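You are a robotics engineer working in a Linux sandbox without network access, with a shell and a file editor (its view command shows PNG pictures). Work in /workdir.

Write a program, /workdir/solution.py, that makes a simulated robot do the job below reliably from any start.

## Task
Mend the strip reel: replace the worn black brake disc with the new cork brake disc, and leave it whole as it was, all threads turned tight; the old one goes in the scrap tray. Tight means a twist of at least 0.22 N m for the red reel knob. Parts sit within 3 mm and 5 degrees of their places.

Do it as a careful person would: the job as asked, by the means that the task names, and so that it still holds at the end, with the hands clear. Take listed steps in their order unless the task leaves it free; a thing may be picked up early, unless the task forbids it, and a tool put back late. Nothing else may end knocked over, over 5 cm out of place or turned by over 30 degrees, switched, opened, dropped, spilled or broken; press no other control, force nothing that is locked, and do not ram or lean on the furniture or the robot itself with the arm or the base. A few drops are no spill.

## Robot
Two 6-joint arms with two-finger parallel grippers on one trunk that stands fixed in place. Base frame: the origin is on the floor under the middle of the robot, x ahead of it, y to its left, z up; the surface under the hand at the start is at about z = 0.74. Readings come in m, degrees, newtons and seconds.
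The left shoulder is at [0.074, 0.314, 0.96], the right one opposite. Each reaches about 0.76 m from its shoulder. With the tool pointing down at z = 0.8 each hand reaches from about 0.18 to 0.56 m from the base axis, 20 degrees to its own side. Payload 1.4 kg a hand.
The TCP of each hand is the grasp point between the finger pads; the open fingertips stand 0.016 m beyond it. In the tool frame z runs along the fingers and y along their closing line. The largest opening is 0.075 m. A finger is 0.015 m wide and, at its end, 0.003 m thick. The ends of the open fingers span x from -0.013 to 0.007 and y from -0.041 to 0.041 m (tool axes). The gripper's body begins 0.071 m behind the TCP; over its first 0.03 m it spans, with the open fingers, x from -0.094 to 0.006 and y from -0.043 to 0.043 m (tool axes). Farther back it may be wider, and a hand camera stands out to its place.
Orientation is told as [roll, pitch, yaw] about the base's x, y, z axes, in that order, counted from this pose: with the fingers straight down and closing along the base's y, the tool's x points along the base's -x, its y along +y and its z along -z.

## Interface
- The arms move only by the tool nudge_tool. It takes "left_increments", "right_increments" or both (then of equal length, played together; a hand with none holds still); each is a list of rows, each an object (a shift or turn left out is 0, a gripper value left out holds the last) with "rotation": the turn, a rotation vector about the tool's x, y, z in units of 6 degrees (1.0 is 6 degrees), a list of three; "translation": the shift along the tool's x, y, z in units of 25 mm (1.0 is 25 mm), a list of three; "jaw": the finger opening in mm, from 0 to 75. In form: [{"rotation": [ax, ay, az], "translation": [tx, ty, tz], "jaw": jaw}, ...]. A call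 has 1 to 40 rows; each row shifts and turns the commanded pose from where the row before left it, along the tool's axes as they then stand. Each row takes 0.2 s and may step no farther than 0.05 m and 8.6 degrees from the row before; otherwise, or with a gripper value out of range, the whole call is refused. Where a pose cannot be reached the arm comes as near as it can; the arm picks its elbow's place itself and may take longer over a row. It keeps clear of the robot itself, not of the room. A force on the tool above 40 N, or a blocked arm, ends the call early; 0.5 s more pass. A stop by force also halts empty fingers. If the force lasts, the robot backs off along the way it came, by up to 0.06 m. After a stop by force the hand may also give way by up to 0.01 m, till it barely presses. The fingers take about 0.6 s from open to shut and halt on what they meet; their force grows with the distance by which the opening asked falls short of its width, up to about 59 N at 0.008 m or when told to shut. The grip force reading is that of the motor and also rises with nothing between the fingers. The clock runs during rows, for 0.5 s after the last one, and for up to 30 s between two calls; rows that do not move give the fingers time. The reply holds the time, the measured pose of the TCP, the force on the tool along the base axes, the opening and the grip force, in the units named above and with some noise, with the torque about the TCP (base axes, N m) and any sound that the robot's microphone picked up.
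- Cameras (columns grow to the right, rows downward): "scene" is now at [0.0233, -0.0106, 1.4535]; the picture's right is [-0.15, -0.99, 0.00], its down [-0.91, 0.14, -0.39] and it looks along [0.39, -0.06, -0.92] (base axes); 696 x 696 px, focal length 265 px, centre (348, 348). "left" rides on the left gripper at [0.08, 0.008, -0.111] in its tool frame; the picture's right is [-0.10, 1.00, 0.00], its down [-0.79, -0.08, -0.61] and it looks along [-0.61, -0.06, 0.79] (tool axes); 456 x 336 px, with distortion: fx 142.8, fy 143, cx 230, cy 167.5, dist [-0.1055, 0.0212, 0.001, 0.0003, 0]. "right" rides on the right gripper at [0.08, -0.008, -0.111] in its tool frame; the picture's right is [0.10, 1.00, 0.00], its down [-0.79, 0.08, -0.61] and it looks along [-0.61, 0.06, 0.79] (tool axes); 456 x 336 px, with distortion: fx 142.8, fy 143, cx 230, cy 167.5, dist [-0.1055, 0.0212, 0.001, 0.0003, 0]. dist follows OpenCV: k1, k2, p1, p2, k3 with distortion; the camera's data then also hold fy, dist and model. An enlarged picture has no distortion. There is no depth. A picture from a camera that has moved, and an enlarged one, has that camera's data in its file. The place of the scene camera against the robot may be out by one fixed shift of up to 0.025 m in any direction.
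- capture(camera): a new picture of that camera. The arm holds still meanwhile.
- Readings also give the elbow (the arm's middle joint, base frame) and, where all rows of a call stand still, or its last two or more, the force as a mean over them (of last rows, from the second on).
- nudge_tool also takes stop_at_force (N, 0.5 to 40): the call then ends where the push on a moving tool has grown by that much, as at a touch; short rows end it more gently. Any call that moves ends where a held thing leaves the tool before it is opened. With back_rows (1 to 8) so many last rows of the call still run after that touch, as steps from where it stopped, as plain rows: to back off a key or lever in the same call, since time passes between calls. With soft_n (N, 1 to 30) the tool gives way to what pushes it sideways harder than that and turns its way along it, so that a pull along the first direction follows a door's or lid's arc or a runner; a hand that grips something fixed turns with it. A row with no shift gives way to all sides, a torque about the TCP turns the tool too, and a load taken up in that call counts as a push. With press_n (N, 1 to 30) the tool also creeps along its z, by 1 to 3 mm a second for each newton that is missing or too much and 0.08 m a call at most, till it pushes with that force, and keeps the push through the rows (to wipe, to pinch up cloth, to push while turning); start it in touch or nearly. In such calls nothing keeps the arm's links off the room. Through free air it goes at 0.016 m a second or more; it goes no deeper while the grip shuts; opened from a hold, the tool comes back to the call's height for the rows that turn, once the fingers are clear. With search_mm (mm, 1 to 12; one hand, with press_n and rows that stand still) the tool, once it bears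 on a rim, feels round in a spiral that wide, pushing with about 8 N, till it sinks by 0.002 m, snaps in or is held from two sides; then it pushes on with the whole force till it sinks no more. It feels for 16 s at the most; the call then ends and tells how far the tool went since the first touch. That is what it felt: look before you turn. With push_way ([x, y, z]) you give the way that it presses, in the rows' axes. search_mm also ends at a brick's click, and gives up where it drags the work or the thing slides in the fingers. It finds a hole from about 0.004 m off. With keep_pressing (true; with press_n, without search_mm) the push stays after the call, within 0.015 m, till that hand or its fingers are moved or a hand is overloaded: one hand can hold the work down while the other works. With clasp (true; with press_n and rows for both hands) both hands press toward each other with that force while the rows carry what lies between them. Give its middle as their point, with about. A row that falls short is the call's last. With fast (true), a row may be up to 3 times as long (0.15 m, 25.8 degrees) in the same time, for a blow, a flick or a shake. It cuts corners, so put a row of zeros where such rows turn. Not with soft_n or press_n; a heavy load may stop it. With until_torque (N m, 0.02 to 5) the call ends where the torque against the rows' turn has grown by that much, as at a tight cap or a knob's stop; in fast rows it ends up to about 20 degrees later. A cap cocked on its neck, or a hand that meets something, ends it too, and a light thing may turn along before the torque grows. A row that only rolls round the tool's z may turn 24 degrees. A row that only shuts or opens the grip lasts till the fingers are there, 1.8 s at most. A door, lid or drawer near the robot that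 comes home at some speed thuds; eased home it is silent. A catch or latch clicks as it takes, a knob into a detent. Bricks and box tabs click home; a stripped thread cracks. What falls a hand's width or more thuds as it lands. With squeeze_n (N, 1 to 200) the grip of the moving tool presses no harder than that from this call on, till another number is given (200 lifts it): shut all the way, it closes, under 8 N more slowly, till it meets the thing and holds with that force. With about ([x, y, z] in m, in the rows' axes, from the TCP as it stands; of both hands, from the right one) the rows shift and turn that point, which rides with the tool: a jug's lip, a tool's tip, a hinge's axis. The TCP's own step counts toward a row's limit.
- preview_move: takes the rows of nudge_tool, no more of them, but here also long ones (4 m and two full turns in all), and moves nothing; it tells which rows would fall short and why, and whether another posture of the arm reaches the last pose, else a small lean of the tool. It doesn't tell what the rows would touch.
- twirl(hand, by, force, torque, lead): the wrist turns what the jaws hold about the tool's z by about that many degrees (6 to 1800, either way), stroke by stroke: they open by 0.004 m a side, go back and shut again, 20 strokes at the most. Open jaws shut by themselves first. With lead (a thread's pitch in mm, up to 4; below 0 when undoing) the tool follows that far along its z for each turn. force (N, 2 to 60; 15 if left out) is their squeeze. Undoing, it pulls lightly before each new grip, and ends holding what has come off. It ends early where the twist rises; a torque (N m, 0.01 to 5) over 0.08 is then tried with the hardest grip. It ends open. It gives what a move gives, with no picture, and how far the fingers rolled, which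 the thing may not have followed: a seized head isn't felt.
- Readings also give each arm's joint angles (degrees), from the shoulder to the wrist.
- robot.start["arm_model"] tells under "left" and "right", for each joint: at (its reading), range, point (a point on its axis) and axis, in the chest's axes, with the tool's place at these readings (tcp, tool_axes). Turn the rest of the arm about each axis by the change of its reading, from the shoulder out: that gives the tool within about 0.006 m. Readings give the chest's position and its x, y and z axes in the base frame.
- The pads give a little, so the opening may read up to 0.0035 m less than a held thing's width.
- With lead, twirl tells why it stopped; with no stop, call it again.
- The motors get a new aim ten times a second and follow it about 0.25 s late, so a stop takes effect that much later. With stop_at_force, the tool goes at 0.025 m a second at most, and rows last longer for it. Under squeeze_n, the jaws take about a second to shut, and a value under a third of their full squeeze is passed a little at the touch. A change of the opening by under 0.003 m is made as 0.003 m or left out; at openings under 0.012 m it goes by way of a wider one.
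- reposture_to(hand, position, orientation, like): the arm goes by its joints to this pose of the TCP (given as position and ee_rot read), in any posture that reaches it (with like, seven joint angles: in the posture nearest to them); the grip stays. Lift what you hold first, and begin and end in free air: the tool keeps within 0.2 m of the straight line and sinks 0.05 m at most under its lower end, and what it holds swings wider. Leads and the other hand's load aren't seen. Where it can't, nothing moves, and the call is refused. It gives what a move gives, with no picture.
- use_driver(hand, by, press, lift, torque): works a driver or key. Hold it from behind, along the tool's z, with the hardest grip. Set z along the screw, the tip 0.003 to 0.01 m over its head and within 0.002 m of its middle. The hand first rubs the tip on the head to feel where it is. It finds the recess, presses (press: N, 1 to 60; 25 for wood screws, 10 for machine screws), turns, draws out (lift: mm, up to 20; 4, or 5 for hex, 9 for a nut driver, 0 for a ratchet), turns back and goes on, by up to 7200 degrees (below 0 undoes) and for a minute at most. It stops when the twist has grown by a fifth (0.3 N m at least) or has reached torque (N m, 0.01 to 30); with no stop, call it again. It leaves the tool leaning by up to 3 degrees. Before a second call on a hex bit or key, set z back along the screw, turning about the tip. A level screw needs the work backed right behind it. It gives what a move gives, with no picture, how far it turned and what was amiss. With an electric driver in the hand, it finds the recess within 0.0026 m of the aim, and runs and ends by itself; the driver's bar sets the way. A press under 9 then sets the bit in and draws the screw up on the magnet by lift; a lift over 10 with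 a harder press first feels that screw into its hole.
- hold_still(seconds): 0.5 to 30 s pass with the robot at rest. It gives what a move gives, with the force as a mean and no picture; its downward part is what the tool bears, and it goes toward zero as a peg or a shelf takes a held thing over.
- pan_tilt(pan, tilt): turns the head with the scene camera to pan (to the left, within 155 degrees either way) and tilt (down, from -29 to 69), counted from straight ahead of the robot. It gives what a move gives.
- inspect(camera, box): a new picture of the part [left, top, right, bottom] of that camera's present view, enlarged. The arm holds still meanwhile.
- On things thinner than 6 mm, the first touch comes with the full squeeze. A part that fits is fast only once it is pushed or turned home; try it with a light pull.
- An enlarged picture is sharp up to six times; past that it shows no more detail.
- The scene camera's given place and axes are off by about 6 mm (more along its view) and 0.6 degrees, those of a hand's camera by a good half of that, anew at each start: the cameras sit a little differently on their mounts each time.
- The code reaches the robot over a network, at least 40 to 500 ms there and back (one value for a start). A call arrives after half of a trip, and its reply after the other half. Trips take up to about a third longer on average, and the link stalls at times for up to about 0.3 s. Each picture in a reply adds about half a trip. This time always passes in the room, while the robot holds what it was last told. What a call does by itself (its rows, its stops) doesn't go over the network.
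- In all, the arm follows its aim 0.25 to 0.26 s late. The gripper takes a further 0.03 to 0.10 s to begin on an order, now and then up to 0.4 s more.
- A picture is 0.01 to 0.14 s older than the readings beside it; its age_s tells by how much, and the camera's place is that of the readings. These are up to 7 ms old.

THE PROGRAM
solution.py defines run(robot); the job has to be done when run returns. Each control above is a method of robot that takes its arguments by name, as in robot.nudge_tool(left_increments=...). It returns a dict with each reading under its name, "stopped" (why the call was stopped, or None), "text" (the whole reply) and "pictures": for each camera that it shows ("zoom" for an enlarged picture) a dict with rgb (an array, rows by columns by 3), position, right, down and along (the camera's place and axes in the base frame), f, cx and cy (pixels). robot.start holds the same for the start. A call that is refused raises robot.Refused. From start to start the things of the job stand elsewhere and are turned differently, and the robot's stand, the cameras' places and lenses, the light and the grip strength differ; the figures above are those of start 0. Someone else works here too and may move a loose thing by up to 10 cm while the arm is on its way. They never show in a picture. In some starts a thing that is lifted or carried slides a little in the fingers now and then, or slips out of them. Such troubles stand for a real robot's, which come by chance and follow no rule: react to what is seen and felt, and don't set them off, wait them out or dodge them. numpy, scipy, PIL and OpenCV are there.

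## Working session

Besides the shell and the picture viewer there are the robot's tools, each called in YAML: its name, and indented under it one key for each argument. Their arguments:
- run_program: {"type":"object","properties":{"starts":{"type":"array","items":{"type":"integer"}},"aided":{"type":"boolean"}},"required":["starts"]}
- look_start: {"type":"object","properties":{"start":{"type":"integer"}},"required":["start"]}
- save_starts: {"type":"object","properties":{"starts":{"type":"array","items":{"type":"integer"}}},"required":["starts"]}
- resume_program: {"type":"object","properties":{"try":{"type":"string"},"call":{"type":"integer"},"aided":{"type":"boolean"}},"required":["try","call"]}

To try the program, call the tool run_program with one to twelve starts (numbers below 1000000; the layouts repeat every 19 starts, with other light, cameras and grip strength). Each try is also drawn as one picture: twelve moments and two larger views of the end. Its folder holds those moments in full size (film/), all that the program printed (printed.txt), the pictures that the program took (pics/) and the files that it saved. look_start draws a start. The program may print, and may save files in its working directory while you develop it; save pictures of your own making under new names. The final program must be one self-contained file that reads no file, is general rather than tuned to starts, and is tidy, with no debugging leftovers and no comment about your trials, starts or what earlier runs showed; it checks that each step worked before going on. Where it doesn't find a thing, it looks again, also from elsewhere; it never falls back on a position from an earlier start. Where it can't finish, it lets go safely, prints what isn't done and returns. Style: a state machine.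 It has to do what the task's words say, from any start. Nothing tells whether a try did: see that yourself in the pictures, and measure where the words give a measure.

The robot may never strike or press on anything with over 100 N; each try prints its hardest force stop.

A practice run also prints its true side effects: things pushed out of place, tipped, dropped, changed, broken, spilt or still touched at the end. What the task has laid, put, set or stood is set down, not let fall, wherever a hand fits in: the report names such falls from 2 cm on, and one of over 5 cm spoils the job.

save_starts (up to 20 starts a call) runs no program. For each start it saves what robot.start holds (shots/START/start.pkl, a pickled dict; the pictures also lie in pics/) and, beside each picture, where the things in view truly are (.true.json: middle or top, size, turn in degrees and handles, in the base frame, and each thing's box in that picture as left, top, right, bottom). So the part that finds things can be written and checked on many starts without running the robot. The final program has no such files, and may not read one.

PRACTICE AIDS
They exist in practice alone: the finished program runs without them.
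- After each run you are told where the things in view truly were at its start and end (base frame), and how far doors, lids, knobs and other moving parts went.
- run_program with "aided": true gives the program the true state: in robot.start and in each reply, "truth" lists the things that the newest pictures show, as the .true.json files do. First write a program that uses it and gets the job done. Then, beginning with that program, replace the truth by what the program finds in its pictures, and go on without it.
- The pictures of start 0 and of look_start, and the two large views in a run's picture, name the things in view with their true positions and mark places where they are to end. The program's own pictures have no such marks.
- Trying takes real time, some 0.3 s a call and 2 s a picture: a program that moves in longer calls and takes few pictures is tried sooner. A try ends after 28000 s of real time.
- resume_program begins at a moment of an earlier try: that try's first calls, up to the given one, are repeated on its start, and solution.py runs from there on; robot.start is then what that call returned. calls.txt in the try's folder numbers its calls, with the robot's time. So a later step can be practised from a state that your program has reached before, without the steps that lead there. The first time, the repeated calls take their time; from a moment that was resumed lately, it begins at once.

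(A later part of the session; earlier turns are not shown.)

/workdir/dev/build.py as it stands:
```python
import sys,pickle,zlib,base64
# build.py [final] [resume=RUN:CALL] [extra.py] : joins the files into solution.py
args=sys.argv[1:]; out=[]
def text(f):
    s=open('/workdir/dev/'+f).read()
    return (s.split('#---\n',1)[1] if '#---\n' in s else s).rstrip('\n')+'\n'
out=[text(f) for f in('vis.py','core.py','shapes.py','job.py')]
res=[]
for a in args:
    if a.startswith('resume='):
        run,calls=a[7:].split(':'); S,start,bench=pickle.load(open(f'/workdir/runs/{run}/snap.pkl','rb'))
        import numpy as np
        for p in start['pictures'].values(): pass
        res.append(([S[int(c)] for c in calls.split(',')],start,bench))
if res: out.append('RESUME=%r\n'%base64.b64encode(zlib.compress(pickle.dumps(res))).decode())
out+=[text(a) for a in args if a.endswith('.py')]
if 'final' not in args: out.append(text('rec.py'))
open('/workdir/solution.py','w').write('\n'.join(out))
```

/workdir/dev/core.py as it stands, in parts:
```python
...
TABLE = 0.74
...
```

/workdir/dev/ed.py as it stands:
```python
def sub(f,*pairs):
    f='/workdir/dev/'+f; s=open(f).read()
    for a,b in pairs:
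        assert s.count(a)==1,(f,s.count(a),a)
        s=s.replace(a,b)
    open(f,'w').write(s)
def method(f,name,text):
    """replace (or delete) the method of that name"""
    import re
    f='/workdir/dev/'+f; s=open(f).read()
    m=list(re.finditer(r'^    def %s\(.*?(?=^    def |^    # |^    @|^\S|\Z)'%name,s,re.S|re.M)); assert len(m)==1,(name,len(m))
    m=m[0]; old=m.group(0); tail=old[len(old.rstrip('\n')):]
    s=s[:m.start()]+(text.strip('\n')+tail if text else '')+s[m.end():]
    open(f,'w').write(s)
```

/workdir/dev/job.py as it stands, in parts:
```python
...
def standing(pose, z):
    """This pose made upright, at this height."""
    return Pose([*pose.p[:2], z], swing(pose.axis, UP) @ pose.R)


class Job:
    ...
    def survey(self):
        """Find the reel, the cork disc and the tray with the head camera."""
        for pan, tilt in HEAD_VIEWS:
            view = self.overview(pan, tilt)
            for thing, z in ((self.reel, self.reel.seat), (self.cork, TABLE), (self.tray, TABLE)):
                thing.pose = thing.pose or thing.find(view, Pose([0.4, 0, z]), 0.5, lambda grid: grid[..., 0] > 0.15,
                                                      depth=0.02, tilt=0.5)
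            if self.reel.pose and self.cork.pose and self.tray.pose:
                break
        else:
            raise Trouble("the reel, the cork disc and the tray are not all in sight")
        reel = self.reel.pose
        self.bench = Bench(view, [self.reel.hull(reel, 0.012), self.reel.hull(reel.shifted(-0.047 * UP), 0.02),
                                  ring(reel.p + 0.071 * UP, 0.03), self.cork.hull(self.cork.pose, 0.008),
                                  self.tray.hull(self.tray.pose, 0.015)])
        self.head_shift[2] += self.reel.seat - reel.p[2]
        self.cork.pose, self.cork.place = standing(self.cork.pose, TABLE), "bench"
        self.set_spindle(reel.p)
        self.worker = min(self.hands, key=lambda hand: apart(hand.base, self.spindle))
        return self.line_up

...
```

```bash
cd /workdir/dev; for s in 77 78 79 80 81 82 83 84 85 86; do sed -n '1,/== line_up/p' ../runs/041_start$s/trace.txt | grep fit | cut -c1-100 | sed "s/^/$s/"; done; grep -c TURNED ../runs/041_start*/trace.txt
```

```text
77   fit v0 reel [426.  122.  783.3] d [ 6.   2.  -3.7] tilt [0.  0.1] yaw 0  
77   fit v0 disc [ 468.8 -192.2  733.4] d [ 1.8 -0.7 -6.6] tilt [-0.1  0. ] yaw -0  
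78   fit v0 reel [381.5 189.1 793.4] d [ 1.5 -0.9  6.4] tilt [-0.2  0.1] yaw -0  
78   fit v0 disc [ 256.3 -199.9  743.5] d [-2.4  3.1  3.5] tilt [-0.  0.] yaw -0  
79   fit v0 reel [391.1  82.3 770.3] d [ 11.1   2.3 -16.7] tilt [-0.1  0.1] yaw -0  
79   fit v0 disc [295.7 -40.4 720.4] d [  6.2   0.6 -19.6] tilt [-0.  0.] yaw -0  
80   fit v0 reel [427.   76.9 787.2] d [ 7.  -3.1  0.2] tilt [-0.   0.2] yaw -0  
80   fit v0 disc [ 360.  -285.2  741.6] d [-2.8  2.6  1.6] tilt [-0.   0.1] yaw -0  
81   fit v0 reel [427.2 -88.9 775.1] d [  7.2   1.1 -11.9] tilt [ 0.1 -0. ] yaw -0  
81   fit v0 disc [250.6 -68.1 722.7] d [  3.5  -0.1 -17.3] tilt [-0.  0.] yaw -0  
82   fit v0 reel [435.1 139.2 790.6] d [ 5.1 -0.8  3.6] tilt [0.  0.2] yaw 0  
82   fit v0 disc [ 389.1 -160.4  739.6] d [-0.7  0.2 -0.4] tilt [-0.1  0. ] yaw -0  
83   fit v0 reel [408.9 221.2 785.6] d [-1.1  1.2 -1.4] tilt [0.1 0.3] yaw 0  
83   fit v0 disc [324.2  58.7 737. ] d [-0.1 -0.6 -3. ] tilt [-0.  0.] yaw -0  
84   fit v0 reel [363.6 169.1 782.1] d [ 3.6 -0.9 -4.9] tilt [-0.1  0.1] yaw -0  
84   fit v0 disc [368.   30.2 729.9] d [  5.1   1.7 -10.1] tilt [-0.  0.] yaw -0  
85   fit v0 reel [378.3 137.3 782.3] d [ 8.3  7.3 -4.7] tilt [-0.   0.2] yaw -0  
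85   fit v0 disc [ 354.8 -150.3  736.1] d [-0.3 -1.3 -3.9] tilt [-0.  0.] yaw -0  
86   fit v0 reel [484.5 168.5 786.2] d [ 4.5 -1.5 -0.8] tilt [-0.   0.1] yaw -0  
86   fit v0 disc [ 512.  -189.8  718.2] d [  2.6  -2.2 -21.8] tilt [ 0. -0.] yaw -23 TURNED 90 
../runs/041_start77/trace.txt:0
../runs/041_start78/trace.txt:0
../runs/041_start79/trace.txt:0
../runs/041_start80/trace.txt:0
../runs/041_start81/trace.txt:0
../runs/041_start82/trace.txt:0
../runs/041_start83/trace.txt:0
../runs/041_start84/trace.txt:0
../runs/041_start85/trace.txt:0
../runs/041_start86/trace.txt:1
```

View /workdir/runs/041_start81/film.png

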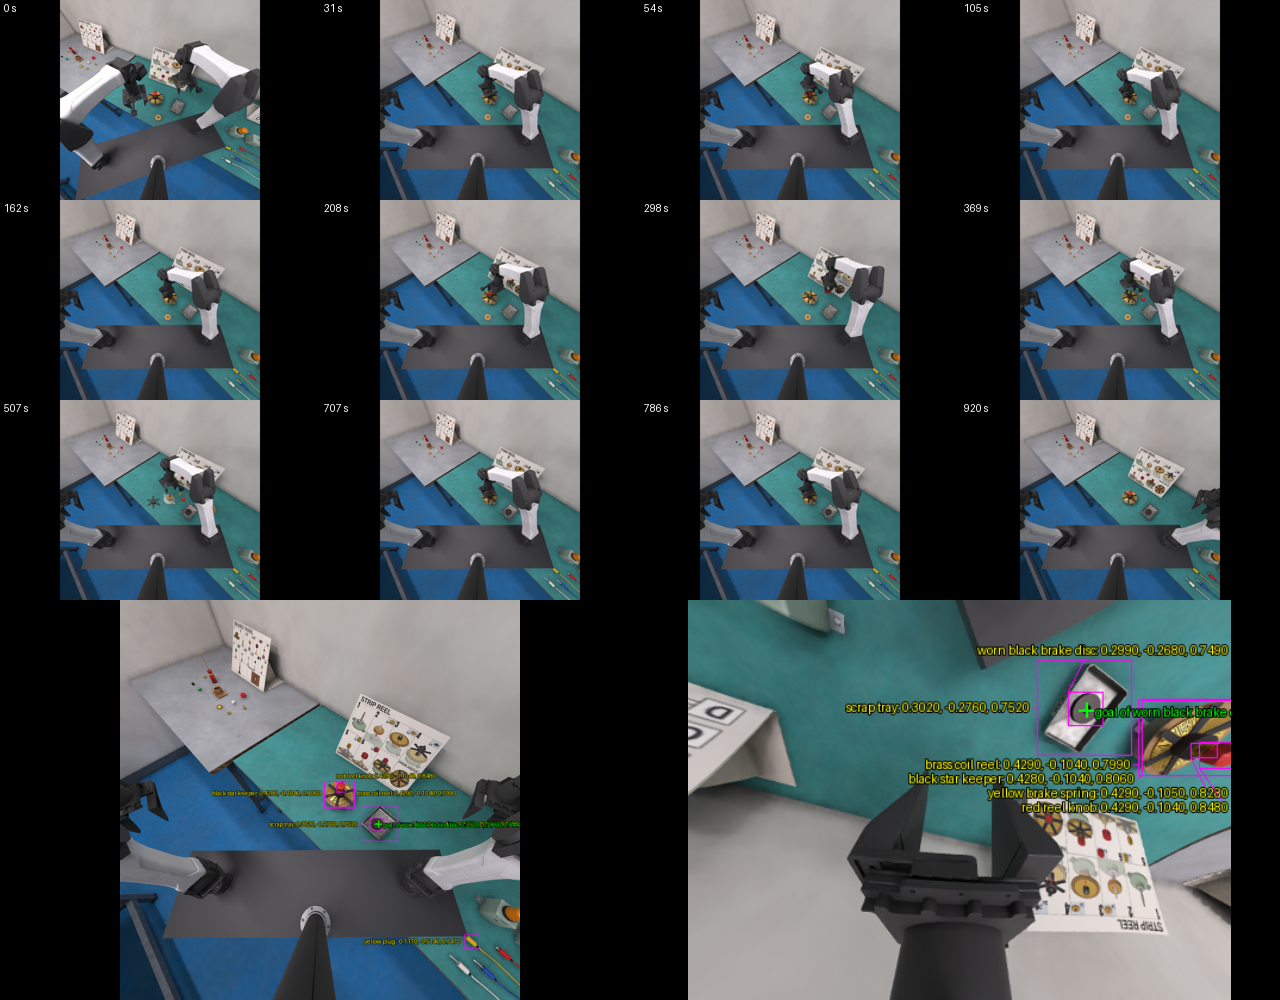

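```bash
cd /workdir/dev; python3 - <<'E'
from ed import *
sub('job.py',('''        self.cork.pose, self.cork.place = standing(self.cork.pose, TABLE), "bench"
''','''        self.cork.pose, self.cork.place, self.cork.turned = standing(self.cork.pose, TABLE), "bench", 0
'''))
E
python3 build.py x5.py
```

```text
(no output)
```

run_program:
  starts: [0,2,4,5,8,9]
  aided: true

```text
start 0: the program ran to its end; ended at 1381 s after 758 calls; force stops 0; side effects: none; picture: runs/042_start0/film.png
truly, at the start (base frame, m): new cork brake disc middle [0.405, 0.059, 0.745], turned -156.0 degrees; brass coil reel middle [0.477, 0.18, 0.799], turned -90.0 degrees; black star keeper middle [0.477, 0.18, 0.806], turned -90.0 degrees; yellow brake spring middle [0.477, 0.18, 0.828], turned -90.0 degrees; red reel knob middle [0.477, 0.18, 0.848], turned -90.0 degrees; scrap tray top [0.375, -0.121, 0.744], turned -171.0 degrees; scrap tray middle [0.375, -0.121, 0.752], turned -171.0 degrees
truly, at the end (base frame, m): brass coil reel middle [0.478, 0.18, 0.799], turned -84.0 degrees; black star keeper middle [0.477, 0.18, 0.806], turned -92.0 degrees; yellow brake spring middle [0.477, 0.179, 0.828], turned 60.0 degrees; red reel knob middle [0.477, 0.18, 0.848], turned 104.0 degrees; worn black brake disc middle [0.375, -0.12, 0.749], turned -130.0 degrees; scrap tray top [0.375, -0.121, 0.744], turned -171.0 degrees; white plug middle [0.301, -0.492, 0.747], turned 1.0 degrees; yellow plug middle [0.385, -0.492, 0.747], turned 1.0 degrees
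DROP keeper out r=69 -> d 92 z 787 tilt 37
pick_up: the worn black brake disc lies a little way off
pick_up: the right hand was stopped on its way: stopped in row 17 (right hand): the held thing left the tool; 
DROP keeper in r=45 -> d 116 z 777 tilt 25
pick_up: the black star keeper is not where it was
DROP spring in r=33 -> d 92 z 755 tilt 139
start_thread: the left hand was stopped on its way: stopped in row 5 (left hand): the held thing left the tool
stand_up: the red reel knob does not lie as it seemed to
park: the left hand was stopped on its way: stopped in row 5 (left hand): the held thing left the tool; the co
stand_up: the red reel knob lies a little way off
pick_up: the red reel knob does not lie as it seemed to
Done: the cork disc is in, the knob is tight and the worn disc lies in the tray.
calls 758 t 1381 cpu 113

start 2: the program ran to its end; ended at 1305 s after 630 calls; force stops 0; side effects: none; picture: runs/042_start2/film.png
truly, at the start (base frame, m): new cork brake disc middle [0.251, -0.21, 0.745], turned 169.0 degrees; brass coil reel middle [0.377, 0.18, 0.799], turned -90.0 degrees; black star keeper middle [0.377, 0.18, 0.806], turned -90.0 degrees; yellow brake spring middle [0.377, 0.18, 0.828], turned -90.0 degrees; red reel knob middle [0.377, 0.18, 0.848], turned -90.0 degrees; scrap tray top [0.313, 0.005, 0.744], turned -14.0 degrees; scrap tray middle [0.313, 0.005, 0.752], turned -14.0 degrees; strip reel leaflet middle [0.624, 0.152, 0.873], turned -77.0 degrees
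truly, at the end (base frame, m): brass coil reel middle [0.377, 0.18, 0.799], turned -62.0 degrees; black star keeper middle [0.378, 0.181, 0.806], turned -90.0 degrees; yellow brake spring middle [0.377, 0.18, 0.828], turned -89.0 degrees; red reel knob middle [0.377, 0.18, 0.848], turned 23.0 degrees; worn black brake disc middle [0.305, 0.01, 0.749], turned -120.0 degrees; scrap tray top [0.313, 0.005, 0.744], turned -14.0 degrees; white plug middle [0.201, -0.492, 0.747], turned 0.0 degrees; yellow plug middle [0.285, -0.492, 0.747], turned 0.0 degrees
DROP keeper out r=14 -> d 85 z 791 tilt 42
DROP reel out r=125 -> d 141 z 757 tilt 4
DROP disc in r=49 -> d 87 z 745 tilt 0
DROP reel in r=94 -> d 94 z 776 tilt 20
DROP knob in r=9 -> d 93 z 759 tilt 84
pick_up: the red reel knob does not lie as it seemed to
stand_up: the red reel knob does not lie as it seemed to
Done: the cork disc is in, the knob is tight and the worn disc lies in the tray.
calls 630 t 1304 cpu 68

start 4: the program ran to its end; ended at 690 s after 323 calls; force stops 0; side effects: none; picture: runs/042_start4/film.png
truly, at the start (base frame, m): new cork brake disc middle [0.363, -0.282, 0.745], turned 38.0 degrees; brass coil reel middle [0.427, 0.08, 0.799], turned -90.0 degrees; black star keeper middle [0.427, 0.08, 0.806], turned -90.0 degrees; red reel knob middle [0.427, 0.08, 0.848], turned -90.0 degrees; scrap tray top [0.375, -0.067, 0.744], turned 83.0 degrees; scrap tray middle [0.375, -0.067, 0.752], turned 83.0 degrees
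truly, at the end (base frame, m): new cork brake disc middle [0.363, -0.282, 0.745], turned 38.0 degrees; brass coil reel middle [0.427, 0.08, 0.799], turned -90.0 degrees; black star keeper middle [0.427, 0.08, 0.806], turned -90.0 degrees; yellow brake spring middle [0.427, 0.08, 0.828], turned -89.0 degrees; red reel knob middle [0.294, 0.137, 0.75], turned 65.0 degrees; scrap tray top [0.375, -0.067, 0.744], turned 83.0 degrees; white plug middle [0.251, -0.592, 0.747], turned 0.0 degrees; yellow plug middle [0.335, -0.592, 0.747], turned 0.0 degrees
unscrew: the knob does not turn
DROP knob out r=45 -> d 135 z 750 tilt 180
stand_up: the red reel knob lies a little way off
take_off: the fingers met something on their way down
take_off: the spindle is out of reach
Not done: the new cork brake disc is not on the spindle; the red reel knob is not on the spindle; the worn bla
calls 323 t 690 cpu 29

start 5: the program ran to its end; ended at 947 s after 440 calls; force stops 0; side effects: none; picture: runs/042_start5/film.png
truly, at the start (base frame, m): new cork brake disc middle [0.252, -0.082, 0.745], turned -161.0 degrees; brass coil reel middle [0.429, -0.104, 0.799], turned -135.0 degrees; black star keeper middle [0.429, -0.104, 0.806], turned -135.0 degrees; red reel knob middle [0.429, -0.104, 0.848], turned -135.0 degrees; scrap tray top [0.302, -0.276, 0.744], turned -48.0 degrees; scrap tray middle [0.302, -0.276, 0.752], turned -48.0 degrees; strip reel leaflet middle [0.653, -0.322, 0.873], turned -132.0 degrees
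truly, at the end (base frame, m): new cork brake disc middle [0.252, -0.082, 0.745], turned -161.0 degrees; brass coil reel middle [0.434, -0.148, 0.805], turned -168.0 degrees; black star keeper middle [0.394, 0.061, 0.752], turned -94.0 degrees; yellow brake spring middle [0.317, -0.158, 0.75], turned -127.0 degrees; red reel knob middle [0.437, -0.244, 0.75], turned -72.0 degrees; worn black brake disc middle [0.428, -0.104, 0.781], turned -127.0 degrees; scrap tray top [0.302, -0.276, 0.744], turned -48.0 degrees; scrap tray middle [0.302, -0.276, 0.752], turned -48.0 degrees; yellow plug middle [-0.111, -0.514, 0.747], turned -44.0 degrees
DROP keeper out r=72 -> d 78 z 791 tilt 42
DROP reel out r=41 -> d 48 z 805 tilt 60
seek: the brass coil reel is nowhere in sight
take_off: the fingers met something on their way down
take_off: the fingers have not got the worn black brake disc
take_off: the worn black brake disc does not show on its seat
seek: the worn black brake disc is nowhere in sight
Not done: the new cork brake disc is not on the spindle; the brass coil reel is not on the spindle; the black 
calls 440 t 947 cpu 226

start 8: the program ran to its end; ended at 1335 s after 749 calls; force stops 0; side effects: none; picture: runs/042_start8/film.png
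truly, at the start (base frame, m): new cork brake disc middle [0.377, 0.041, 0.745], turned -113.0 degrees; brass coil reel middle [0.377, 0.18, 0.799], turned -90.0 degrees; black star keeper middle [0.377, 0.18, 0.806], turned -90.0 degrees; red reel knob middle [0.377, 0.18, 0.848], turned -90.0 degrees; scrap tray top [0.342, -0.108, 0.744], turned 110.0 degrees; scrap tray middle [0.342, -0.108, 0.752], turned 110.0 degrees; yellow plug middle [0.285, -0.492, 0.747], turned 1.0 degrees; strip reel leaflet middle [0.648, 0.224, 0.873], turned -105.0 degrees
truly, at the end (base frame, m): brass coil reel middle [0.377, 0.18, 0.799], turned -46.0 degrees; black star keeper middle [0.378, 0.18, 0.806], turned -89.0 degrees; yellow brake spring middle [0.377, 0.18, 0.828], turned -120.0 degrees; red reel knob middle [0.377, 0.18, 0.848], turned 120.0 degrees; worn black brake disc middle [0.343, -0.107, 0.749], turned 126.0 degrees; scrap tray top [0.342, -0.108, 0.744], turned 110.0 degrees; white plug middle [0.201, -0.492, 0.747], turned 1.0 degrees; yellow plug middle [0.285, -0.492, 0.747], turned 1.0 degrees
DROP knob out r=37 -> d 103 z 759 tilt 84
stand_up: the red reel knob lies a little way off
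stand_up: the red reel knob does not lie as it seemed to
pick_up: the red reel knob does not lie as it seemed to
park: the left hand was stopped on its way: stopped in row 4 (left hand): the held thing left the tool; the co
DROP spring out r=71 -> d 117 z 750 tilt 0
DROP reel out r=92 -> d 98 z 760 tilt 6
pick_up: the left hand was stopped on its way: stopped in row 5 (left hand): the held thing left the tool; the
DROP disc in r=73 -> d 77 z 753 tilt 17
DROP reel in r=103 -> d 82 z 775 tilt 21
DROP knob in r=12 -> d 191 z 750 tilt 0
Done: the cork disc is in, the knob is tight and the worn disc lies in the tray.
calls 749 t 1334 cpu 80

start 9: the program ran to its end; ended at 1449 s after 781 calls; force stops 0; side effects: none; picture: runs/042_start9/film.png
truly, at the start (base frame, m): new cork brake disc middle [0.358, -0.157, 0.745], turned -4.0 degrees; brass coil reel middle [0.377, 0.13, 0.799], turned -90.0 degrees; black star keeper middle [0.377, 0.13, 0.806], turned -90.0 degrees; yellow brake spring middle [0.377, 0.13, 0.828], turned -90.0 degrees; red reel knob middle [0.377, 0.13, 0.848], turned -90.0 degrees; scrap tray top [0.344, -0.035, 0.744], turned -27.0 degrees; scrap tray middle [0.344, -0.035, 0.752], turned -27.0 degrees; strip reel leaflet middle [0.605, 0.212, 0.873], turned -81.0 degrees
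truly, at the end (base frame, m): 
DROP keeper out r=107 -> d 116 z 777 tilt 25
DROP disc out r=20 -> d 46 z 768 tilt 143
pick_up: the worn black brake disc lies a little way off
pick_up: the new cork brake disc lies a little way off
DROP disc in r=83 -> d 73 z 753 tilt 16
pick_up: the brass coil reel lies a little way off
DROP reel in r=99 -> d 85 z 776 tilt 21
DROP knob in r=21 -> d 203 z 754 tilt 168
stand_up: the red reel knob is not where it was
Not done: the red reel knob is not on the spindle; the knob is not turned tight.
calls 781 t 1449 cpu 217
```

```bash
cd /workdir/dev; grep -B5 -A6 'does not turn' ../runs/042_start4/trace.txt | sed -e 's/  */ /g' | cut -c1-250; echo ...; grep -B14 -A8 'met something' ../runs/042_start4/trace.txt | sed -e 's/  */ /g' | cut -c1-200
```

```text
 #130 t319 l n2 p [437.7 78.9 864.4] yaw 59.5 F [0.6, 0.2, -0.1] Tz 0.0 w 55.1 0.1 
 #131 t325 l n26 p [441.6 75.5 864.1] yaw -119.7 F [0.5, -0.3, -0.6] Tz 0.01 w 55.1 0.0 
 #132 t327 l n2 p [440. 78.4 865.2] yaw -120.7 F [-2.4, 0.8, 0.2] Tz -0.02 w 55.1 0.0 
 #133 t329 l n2 {'squeeze_n': 25} p [439.1 78.4 865.3] yaw -120.5 F [0.3, -1.6, 0.3] Tz 0.01 w 36.2 21.4 
 #134 t333 l n25 p [457.3 67.4 865.3] yaw -44.0 F [-2.6, 1.9, -0.1] Tz 0.0 w 0.0 40.2 stopped in row 11 (left hand): the held thing left the tool; the commanded pose is now the measured one 
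!! the knob does not turn
== recover knob call 134 t333
 #135 t334 l n2 p [455.4 68.9 864.7] yaw -43.9 F [2.0, -1.3, 0.4] Tz -0.03 w 18.0 0.0 
== unscrew knob call 135 t334
 #136 t336 l n6 p [442.3 77.8 889. ] yaw -30.5 F [-0.3, 1.3, -0.2] Tz -0.04 w 55.1 0.1 
 spindle v12 [ 1.3 0.5 47.2]
 fit v13 knob [441.1 78.6 846.6] d [1.1 0.7 0.2] tilt [-0. -0.] yaw -0 true [427. 80. 845.] 47.0 0
--
 #143 t344 l n2 p [439.4 78.6 864.8] yaw -30.5 F [1.5, -1.1, 0.1] Tz -0.02 w 55.1 0.0 
 #144 t348 l n14 p [440.1 78.1 863.8] yaw -119.9 F [-0.8, 1.1, -0.5] Tz -0.02 w 55.1 0.0 
 #145 t349 l n2 p [440.4 78.2 864.1] yaw -120.2 F [0.2, -0.5, -0.9] Tz -0.01 w 55.1 0.0 
 #146 t351 l n2 {'squeeze_n': 25} p [438.2 79.9 865.6] yaw -120.3 F [0.9, -0.9, 0.3] Tz 0.02 w 36.2 20.7 
 #147 t355 l n25 p [455.7 65.8 864.2] yaw -44.6 F [0.1, -0.8, -1.2] Tz -0.01 w 0.0 40.6 stopped in row 11 (left hand): the held thing left the tool; the commanded pose is now the measured one 
!! the knob does not turn
== recover knob call 147 t355
 #148 t356 l n2 p [453.6 67.1 864.6] yaw -44.6 F [-0.7, 1.3, 0.5] Tz 0.0 w 18.0 0.1 
== unscrew knob call 148 t356
 #149 t358 l n6 p [439.1 77.9 889.1] yaw -30.4 F [0.4, -0.8, -0.2] Tz -0.01 w 55.1 0.1 
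 spindle v14 [ 1.1 0.4 47.3]
 fit v15 knob [440.7 78.4 846.5] d [ 0.7 0.5 -0.1] tilt [-0. -0.] yaw -0 true [427. 80. 845.] 45.0 0
--
 #157 t367 l n2 p [440.3 77.4 864.6] yaw -30.4 F [-0.5, 0.0, -0.3] Tz -0.02 w 55.1 0.2 
 #158 t371 l n14 p [439.6 78. 863.9] yaw -120.2 F [-0.9, 0.6, -0.1] Tz -0.01 w 55.1 0.1 
 #159 t372 l n2 p [439.5 78.2 864.4] yaw -120.1 F [1.2, -1.3, 0.9] Tz -0.01 w 55.1 0.1 
 #160 t374 l n2 {'squeeze_n': 25} p [437.7 80.2 865.9] yaw -120.1 F [-0.4, -0.5, 1.5] Tz 0.03 w 36.2 20.9 
 #161 t381 l n25 p [447.7 100.2 863.1] yaw 57.5 F [-0.6, 0.8, 1.0] Tz 0.0 w 0.0 40.2 stopped in row 24 (left hand): the held thing left the tool; the commanded pose is now the measured one 
!! the knob does not turn
== recover knob call 161 t381
 #162 t383 l n2 p [447.6 98.1 863.2] yaw 57.5 F [-1.9, 1.1, -0.5] Tz -0.01 w 18.0 0.1 
== unscrew knob call 162 t383
 #163 t387 l n17 p [439.5 77.6 888.2] yaw -30.0 F [-0.2, 0.4, -0.2] Tz 0.02 w 55.1 0.1 
 spindle v16 [ 0.1 -1.3 47.2]
 fit v17 knob [439.7 76.8 846.5] d [-0.3 -1.1 -0.7] tilt [-0. 0.] yaw -0 true [427. 80. 845.] 30.0 0
...
 #232 t514 l n2 p [312.6 146. 798.3] yaw -101.6 F [-0.2, 0.0, 0.2] Tz -0.05 w 36.0 31.4 
 #233 t517 l n16 {'stop_at_force': 4} p [311.8 145.3 768.6] yaw -101.1 F [-0.4, 0.5, -0.1] Tz 0.0 w 36.0 31.2 stopped in row 13 (left hand): the force on the tool changed by as much as was asked; the 
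 #234 t519 l n2 p [314.2 144.3 768.8] yaw -101.4 F [1.1, -0.6, 0.5] Tz -0.03 w 54.8 0.2 
 #235 t521 l n6 p [311.6 146. 811.4] yaw -101.3 F [0.9, -1.1, 0.1] Tz -0.01 w 55.1 0.1 
 fit v32 knob [306.8 136.4 740.3] d [-5.1 -9.6 0.3] tilt [ 0. -0.] yaw 79 true [294. 137. 740.] 65.0 0
== take_off spring call 236 t521
 #237 t526 l n16 p [440.3 78.7 890.2] yaw -30.3 F [-1.4, 0.1, 0.3] Tz -0.02 w 40.9 0.0 
 spindle v33 [ 0.2 -0.5 47.2]
 fit v34 spring [439.5 77.7 818.6] d [-0.5 -0.2 0.6] tilt [ 0.1 -0. ] yaw -0 true [426. 80. 818.] -90.0 0
 #240 t528 l n3 p [439.9 77.6 888.1] yaw -30.1 F [-1.6, -0.5, -0.2] Tz -0.01 w 40.9 0.0 
 #241 t529 l n2 p [438.7 78. 878. ] yaw -30.2 F [-0.4, 0.3, 0.0] Tz 0.01 w 40.9 0.1 
 #242 t530 l n2 p [440.5 77.4 877. ] yaw -30.2 F [-0.9, 1.4, -0.2] Tz 0.01 w 40.9 0.1 
 #243 t532 l n2 p [440.8 77.2 878.6] yaw -30.2 F [-1.4, 1.0, -0.4] Tz -0.05 w 40.9 0.1 
 #244 t534 l n10 {'stop_at_force': 6} p [440.5 77.8 843.9] yaw -30.2 F [-1.8, 1.4, 0.5] Tz -0.03 w 40.9 0.1 stopped in row 10 (left hand): the force on the tool changed by as much as was asked; the co
!! the fingers met something on their way down
== recover spring call 244 t534
== take_off spring call 244 t534
 #245 t537 l n8 p [439.2 79.1 885.5] yaw -50.0 F [0.7, -0.6, -1.4] Tz -0.02 w 40.9 0.0 
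 spindle v35 [-1.2 -2.3 47.5]
 fit v36 spring [438.2 76.2 818.8] d [-1.9 -1.8 0.8] tilt [-0. -0.2] yaw 0 true [426. 80. 818.] -90.0 0
 #248 t540 l n3 p [440.7 77.4 889.7] yaw -50.5 F [-3.2, 2.8, -0.6] Tz -0.04 w 40.9 0.1 
 #249 t541 l n2 p [439.3 78. 876.4] yaw -50.5 F [1.3, -0.2, 0.6] Tz 0.02 w 40.9 0.1 
 #250 t542 l n2 p [440.8 77. 878.5] yaw -50.3 F [1.1, -0.6, 0.7] Tz 0.01 w 40.9 0.0 
 #251 t543 l n2 p [440. 77.9 878.2] yaw -50.2 F [-0.7, 0.9, 0.1] Tz 0.03 w 40.9 0.1 
 #252 t546 l n10 {'stop_at_force': 6} p [439.3 77.9 844.1] yaw -50.3 F [-1.7, 0.1, -0.7] Tz -0.01 w 40.9 0.0 stopped in row 10 (left hand): the force on the tool changed by as much as was asked; the c
!! the fingers met something on their way down
== recover spring call 252 t546
== take_off spring call 252 t546
 #253 t549 l n11 p [439.5 78.1 885.9] yaw -10.5 F [1.2, -1.2, -0.2] Tz -0.02 w 40.9 0.0 
 spindle v37 [ 1.9 1.8 47.1]
 fit v38 spring [441.4 80.2 818.3] d [1.4 2.3 0.3] tilt [-0. 0.2] yaw -0 true [427. 80. 818.] -89.0 0
 #256 t552 l n3 p [440.1 77.2 887.6] yaw -10.1 F [0.9, -1.3, 0.5] Tz 0.02 w 40.9 0.0 
 #257 t553 l n2 p [439.9 77.8 878.6] yaw -10.1 F [-1.4, 0.7, 0.3] Tz 0.05 w 40.9 0.1 
 #258 t556 l n10 {'stop_at_force': 6} p [440.2 77. 843.1] yaw -10.3 F [-0.5, 0.4, -0.8] Tz -0.02 w 40.9 0.1 stopped in row 10 (left hand): the force on the tool changed by as much as was asked; the co
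!! the fingers met something on their way down
== recover spring call 258 t556
== take_off spring call 258 t556
 #259 t560 l n14 p [439.9 78.7 886. ] yaw -70.0 F [1.1, -0.5, 0.1] Tz 0.01 w 40.9 0.1 
 spindle v39 [-2.6 -1.7 47.2]
 fit v40 spring [436.9 76.7 818.7] d [-3.1 -1.3 0.7] tilt [-0.2 -0.2] yaw 0 true [427. 80. 818.] -89.0 0
 #262 t562 l n3 p [440.7 78. 887. ] yaw -70.5 F [0.2, 0.0, -0.3] Tz 0.03 w 40.9 0.0 
 #263 t563 l n2 p [440.2 77.8 880.7] yaw -70.1 F [2.3, -0.4, -0.3] Tz 0.02 w 40.9 0.0 
 #264 t565 l n2 p [440. 78.4 878.3] yaw -70.1 F [1.2, -0.6, -1.1] Tz 0.02 w 40.9 0.0 
 #265 t567 l n10 {'stop_at_force': 6} p [438.2 78.3 843.7] yaw -70.7 F [0.5, -0.2, -0.4] Tz 0.02 w 40.9 0.1 stopped in row 10 (left hand): the force on the tool changed by as much as was asked; the co
!! the fingers met something on their way down
== recover spring call 265 t567
== take_off spring call 265 t567
 #266 t572 l n17 p [439.7 77.3 886.1] yaw 9.6 F [-1.8, 0.4, -0.4] Tz -0.02 w 40.9 0.0 
 spindle v41 [ 1.8 3.5 46.8]
 fit v42 spring [441.7 82. 817.9] d [ 1.7 4.1 -0.1] tilt [-0.2 -0. ] yaw 0 true [427. 80. 818.] -90.0 0
 #269 t574 l n3 p [439.9 77.1 888.7] yaw 9.8 F [1.4, -1.0, 0.1] Tz -0.03 w 40.9 0.0 
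 #270 t576 l n2 p [439.7 78.2 879.4] yaw 9.8 F [0.7, -0.1, 0.0] Tz -0.02 w 40.9 0.0 
 #271 t577 l n2 p [440.7 78. 877.8] yaw 9.8 F [-1.4, 0.7, 0.2] Tz 0.03 w 40.9 0.0 
 #272 t580 l n10 {'stop_at_force': 6} p [440.6 77.9 843.5] yaw 9.8 F [-1.8, 1.1, -0.6] Tz 0.01 w 40.9 0.0 stopped in row 10 (left hand): the force on the tool changed by as much as was asked; the comm
!! the fingers met something on their way down
== recover spring call 272 t580
== take_off spring call 272 t580
 #273 t585 l n20 p [440.8 78. 885.5] yaw -90.4 F [0.9, -0.7, 0.3] Tz -0.01 w 40.9 0.0 
 spindle v43 [-3.5 -1.5 47.5]
 fit v44 spring [436.2 76.9 818.8] d [-3.8 -1. 0.8] tilt [-0.3 -0.1] yaw 0 true [427. 80. 818.] -90.0 0
 #276 t587 l n3 p [440.1 78.8 888. ] yaw -90.4 F [0.3, -0.6, 0.1] Tz 0.02 w 40.9 0.1 
 #277 t588 l n2 p [440. 77.6 881.1] yaw -90.4 F [0.1, 0.1, -0.3] Tz -0.05 w 40.9 0.0 
 #278 t590 l n2 p [439.1 77.2 877.4] yaw -90.4 F [-3.0, 2.0, 0.1] Tz -0.03 w 40.9 0.0 
 #279 t591 l n2 p [440.7 78. 878.2] yaw -90.3 F [-0.3, -0.4, 0.3] Tz 0.0 w 40.9 0.1 
 #280 t594 l n10 {'stop_at_force': 6} p [440.4 78.7 843.8] yaw -90.0 F [-1.0, -0.4, -0.4] Tz 0.0 w 40.9 0.0 stopped in row 10 (left hand): the force on the tool changed by as much as was asked; the co
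!! the fingers met something on their way down
== recover spring call 280 t594
== take_off spring call 280 t594
 #281 t599 l n23 p [439.6 77.8 885.4] yaw 29.7 F [0.0, -0.1, -0.8] Tz -0.02 w 40.9 0.0 
 spindle v45 [ 0.9 4. 46.6]
 fit v46 spring [440.8 82.4 817.9] d [ 0.8 4.5 -0.1] tilt [0.1 0.2] yaw 0 true [427. 80. 818.] -90.0 0
 #284 t602 l n3 p [440.6 77.9 888.3] yaw 29.7 F [-0.2, -0.5, -0.7] Tz 0.01 w 40.9 0.1 
 #285 t603 l n2 p [440.2 77.3 881.2] yaw 29.7 F [0.7, -0.2, -0.2] Tz 0.0 w 40.9 0.0 
 #286 t604 l n2 p [440.1 77.9 876.7] yaw 29.7 F [-1.2, 0.4, -0.9] Tz -0.02 w 40.9 0.0 
 #287 t605 l n2 p [439.5 77.7 875.8] yaw 29.6 F [1.6, -0.4, -0.4] Tz 0.01 w 40.9 0.1 
 #288 t608 l n10 {'stop_at_force': 6} p [439.5 77.6 842.6] yaw 29.6 F [-0.5, 0.1, 0.6] Tz -0.02 w 40.9 0.2 stopped in row 10 (left hand): the force on the tool changed by as much as was asked; the com
!! the fingers met something on their way down
== recover spring call 288 t608
== take_off spring call 288 t608
 #289 t614 l n26 p [439.7 77.5 886.4] yaw -110.2 F [1.2, -0.9, 0.1] Tz 0.01 w 40.9 0.1 
 spindle v47 [-3.1 -0.7 47.3]
 fit v48 spring [436.8 77.7 818.7] d [-3.2 -0.3 0.7] tilt [-0.4 -0.1] yaw 0 true [427. 80. 818.] -90.0 0
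 #292 t617 l n3 p [439.7 78.4 888.3] yaw -110.4 F [1.3, -0.5, 0.1] Tz -0.02 w 40.9 0.1 
 #293 t618 l n2 p [440.2 78.1 880.4] yaw -110.3 F [0.8, -1.0, 0.4] Tz 0.02 w 40.9 0.1 
 #294 t619 l n2 p [439.7 77.9 876.9] yaw -110.3 F [-1.0, 0.9, 0.4] Tz -0.01 w 40.9 0.0 
 #295 t620 l n2 p [440.8 77.1 877.9] yaw -110.3 F [-0.5, 0.3, -0.1] Tz 0.02 w 40.9 0.0 
 #296 t623 l n10 {'stop_at_force': 6} p [441.5 78. 844.1] yaw -110.2 F [-1.5, 0.4, -0.5] Tz 0.0 w 40.9 0.1 stopped in row 10 (left hand): the force on the tool changed by as much as was asked; the com
!! the fingers met something on their way down
== recover spring call 296 t623
== take_off spring call 296 t623
 #297 t630 l n29 p [439.9 77.6 886. ] yaw 49.6 F [0.8, -0.8, 0.0] Tz 0.0 w 40.9 0.0 
 spindle v49 [-0.2 4.6 46.3]
 fit v50 spring [439.9 83. 817.5] d [-0.1 5. -0.5] tilt [-0.1 0.2] yaw -0 true [427. 80. 818.] -90.0 0
 #300 t635 l n16 p [439.6 78.2 887.6] yaw -40.0 F [1.8, -0.9, 0.5] Tz -0.01 w 40.9 0.0 
 spindle v51 [ 0.3 -1.1 47.4]
 fit v52 spring [440.4 77.1 818.6] d [ 0.4 -0.8 0.6] tilt [-0.1 -0.1] yaw 0 true [427. 80. 818.] -90.0 0
 #303 t640 l n16 p [440.7 78.6 888.4] yaw 49.4 F [3.7, -1.1, -0.3] Tz -0.03 w 40.9 0.0 
 #304 t642 l n2 p [440.2 77.3 879. ] yaw 49.9 F [1.6, -0.9, 0.9] Tz 0.01 w 40.9 0.0 
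 #305 t643 l n2 p [440.4 77.5 877.7] yaw 49.9 F [0.2, 0.4, 0.6] Tz 0.0 w 40.9 0.1 
 #306 t646 l n10 {'stop_at_force': 6} p [440.2 77.7 842.3] yaw 49.5 F [-0.6, -0.8, 2.0] Tz 0.0 w 40.9 0.2 stopped in row 10 (left hand): the force on the tool changed by as much as was asked; the comm
!! the fingers met something on their way down
== recover spring call 306 t646
== take_off spring call 306 t646
 #307 t653 l n32 p [440. 77.7 887.2] yaw -130.0 F [-1.2, 0.1, 1.1] Tz -0.05 w 40.9 0.0 
 spindle v53 [-3.1 0.1 47.3]
 fit v54 spring [437. 78.4 818.6] d [-3.1 0.5 0.6] tilt [-0.3 -0. ] yaw 0 true [427. 80. 818.] -90.0 0
 #310 t656 l n3 p [440.4 78. 887.6] yaw -130.6 F [1.1, -0.8, 0.7] Tz 0.03 w 40.9 0.0 
 #311 t657 l n2 p [439.7 78.4 879.3] yaw -130.5 F [-0.7, 0.6, -0.6] Tz -0.02 w 40.9 0.0 
 #312 t658 l n2 p [439.4 78.4 877.9] yaw -130.1 F [0.3, 0.4, -0.4] Tz 0.01 w 40.9 0.1 
 #313 t661 l n10 {'stop_at_force': 6} p [440.4 77.6 844.2] yaw -130.4 F [-0.8, 1.2, 0.9] Tz -0.05 w 40.9 0.1 stopped in row 10 (left hand): the force on the tool changed by as much as was asked; the c
!! the fingers met something on their way down
== recover spring call 313 t661
== take_off spring call 313 t661
 #314 t669 l n35 p [440. 77.9 886.2] yaw 69.7 F [1.0, -0.9, 0.2] Tz -0.03 w 40.9 0.0 
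 spindle v55 [-1. 3.4 46.1]
 fit v56 spring [438.9 81.8 817.4] d [-1.1 3.8 -0.6] tilt [-0. 0.2] yaw -0 true [427. 80. 818.] -90.0 0
 #317 t671 l n3 p [439.7 77.7 887.3] yaw 69.6 F [1.2, 0.1, 0.0] Tz -0.03 w 40.9 0.0 
 #318 t672 l n2 p [439.1 77.5 880.3] yaw 70.0 F [0.0, 0.8, 0.1] Tz -0.02 w 40.9 0.0 
 #319 t674 l n2 p [440.3 77.8 878.1] yaw 69.5 F [-0.7, 0.1, 0.0] Tz 0.01 w 40.9 0.1 
 #320 t677 l n10 {'stop_at_force': 6} p [439.4 76.9 842.4] yaw 69.5 F [-0.7, -0.1, 0.1] Tz 0.01 w 40.9 0.1 stopped in row 10 (left hand): the force on the tool changed by as much as was asked; the com
!! the fingers met something on their way down
== recover spring call 320 t677
== take_off spring call 320 t677
!! the spindle is out of reach
== recover spring call 320 t677
== take_off spring call 320 t677
!! the spindle is out of reach
== recover spring call 320 t677
== take_off spring call 320 t677
```

```bash
cd /workdir/dev; sed -n '/DROP knob in/,$p' ../runs/042_start9/trace.txt | grep -E '==|!!|fit v[0-9]+ knob \[' | sed -e 's/  */ /g' | cut -c1-170 | head -30
```

```text
!! the left hand was stopped on its way: dropped
== recover knob call 493 t951
== seek knob call 494 t953
 fit v164 knob [218.9 267.4 743.3] d [-0.3 -0.8 3.3] tilt [0. 0.] yaw 0 TURNED 180 
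== stand_up knob call 531 t1017
 fit v166 knob [217. 263.3 755.1] d [ 0.1 0.7 11.8] tilt [0. 0.] yaw 0 TURNED 180 
 fit v168 knob [217. 263.3 755.1] d [ 0.1 0.7 11.8] tilt [0. 0.] yaw 0 TURNED 180 
!! the red reel knob is not where it was
== recover knob call 538 t1029
== seek knob call 538 t1029
 fit v171 knob [218.7 267.6 744.7] d [1.2 1.7 4.7] tilt [0. 0.] yaw 0 TURNED 180 
== stand_up knob call 541 t1034
 fit v173 knob [216.5 263.7 755.2] d [-0.1 0.8 10.6] tilt [0. 0.] yaw -0 TURNED 180 
 fit v175 knob [216.6 263.6 755. ] d [-0. 0.8 10.4] tilt [0. 0.] yaw -0 TURNED 180 
!! the red reel knob is not where it was
== recover knob call 548 t1046
== seek knob call 548 t1046
 fit v178 knob [218.6 267.2 744.7] d [1.4 1.1 4.7] tilt [0. 0.] yaw -0 TURNED 180 
== stand_up knob call 551 t1051
 fit v180 knob [216.6 263.5 755.6] d [ 0. 1.1 10.9] tilt [0. 0.] yaw -0 TURNED 180 
 fit v182 knob [216.5 263.5 755.6] d [-0. 1.1 10.9] tilt [0. 0.] yaw -0 TURNED 180 
!! the red reel knob is not where it was
== recover knob call 558 t1063
== seek knob call 558 t1063
 fit v185 knob [218.6 267. 744.4] d [1.4 1.2 4.4] tilt [0. 0.] yaw -0 TURNED 180 
== stand_up knob call 561 t1068
 fit v187 knob [216.6 263.6 755.1] d [ 0.1 1.4 10.7] tilt [0. 0.] yaw -0 TURNED 180 
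 fit v189 knob [216.5 263.5 755.3] d [-0. 1.3 10.9] tilt [0. 0.] yaw -0 TURNED 180 
!! the red reel knob is not where it was
== recover knob call 568 t1080
```

```bash
cd /workdir/dev; wc -l vis.py core.py shapes.py job.py rec.py; ls /workdir/runs | tail -30
```

```text
  333 vis.py
  332 core.py
  248 shapes.py
  829 job.py
  104 rec.py
 1846 total
037_start1
037_start10
037_start11
037_start2
037_start3
037_start4
037_start5
037_start6
037_start7
037_start8
037_start9
038_start3
039_start3
040_start3
041_start77
041_start78
041_start79
041_start80
041_start81
041_start82
041_start83
041_start84
041_start85
041_start86
042_start0
042_start2
042_start4
042_start5
042_start8
042_start9
```

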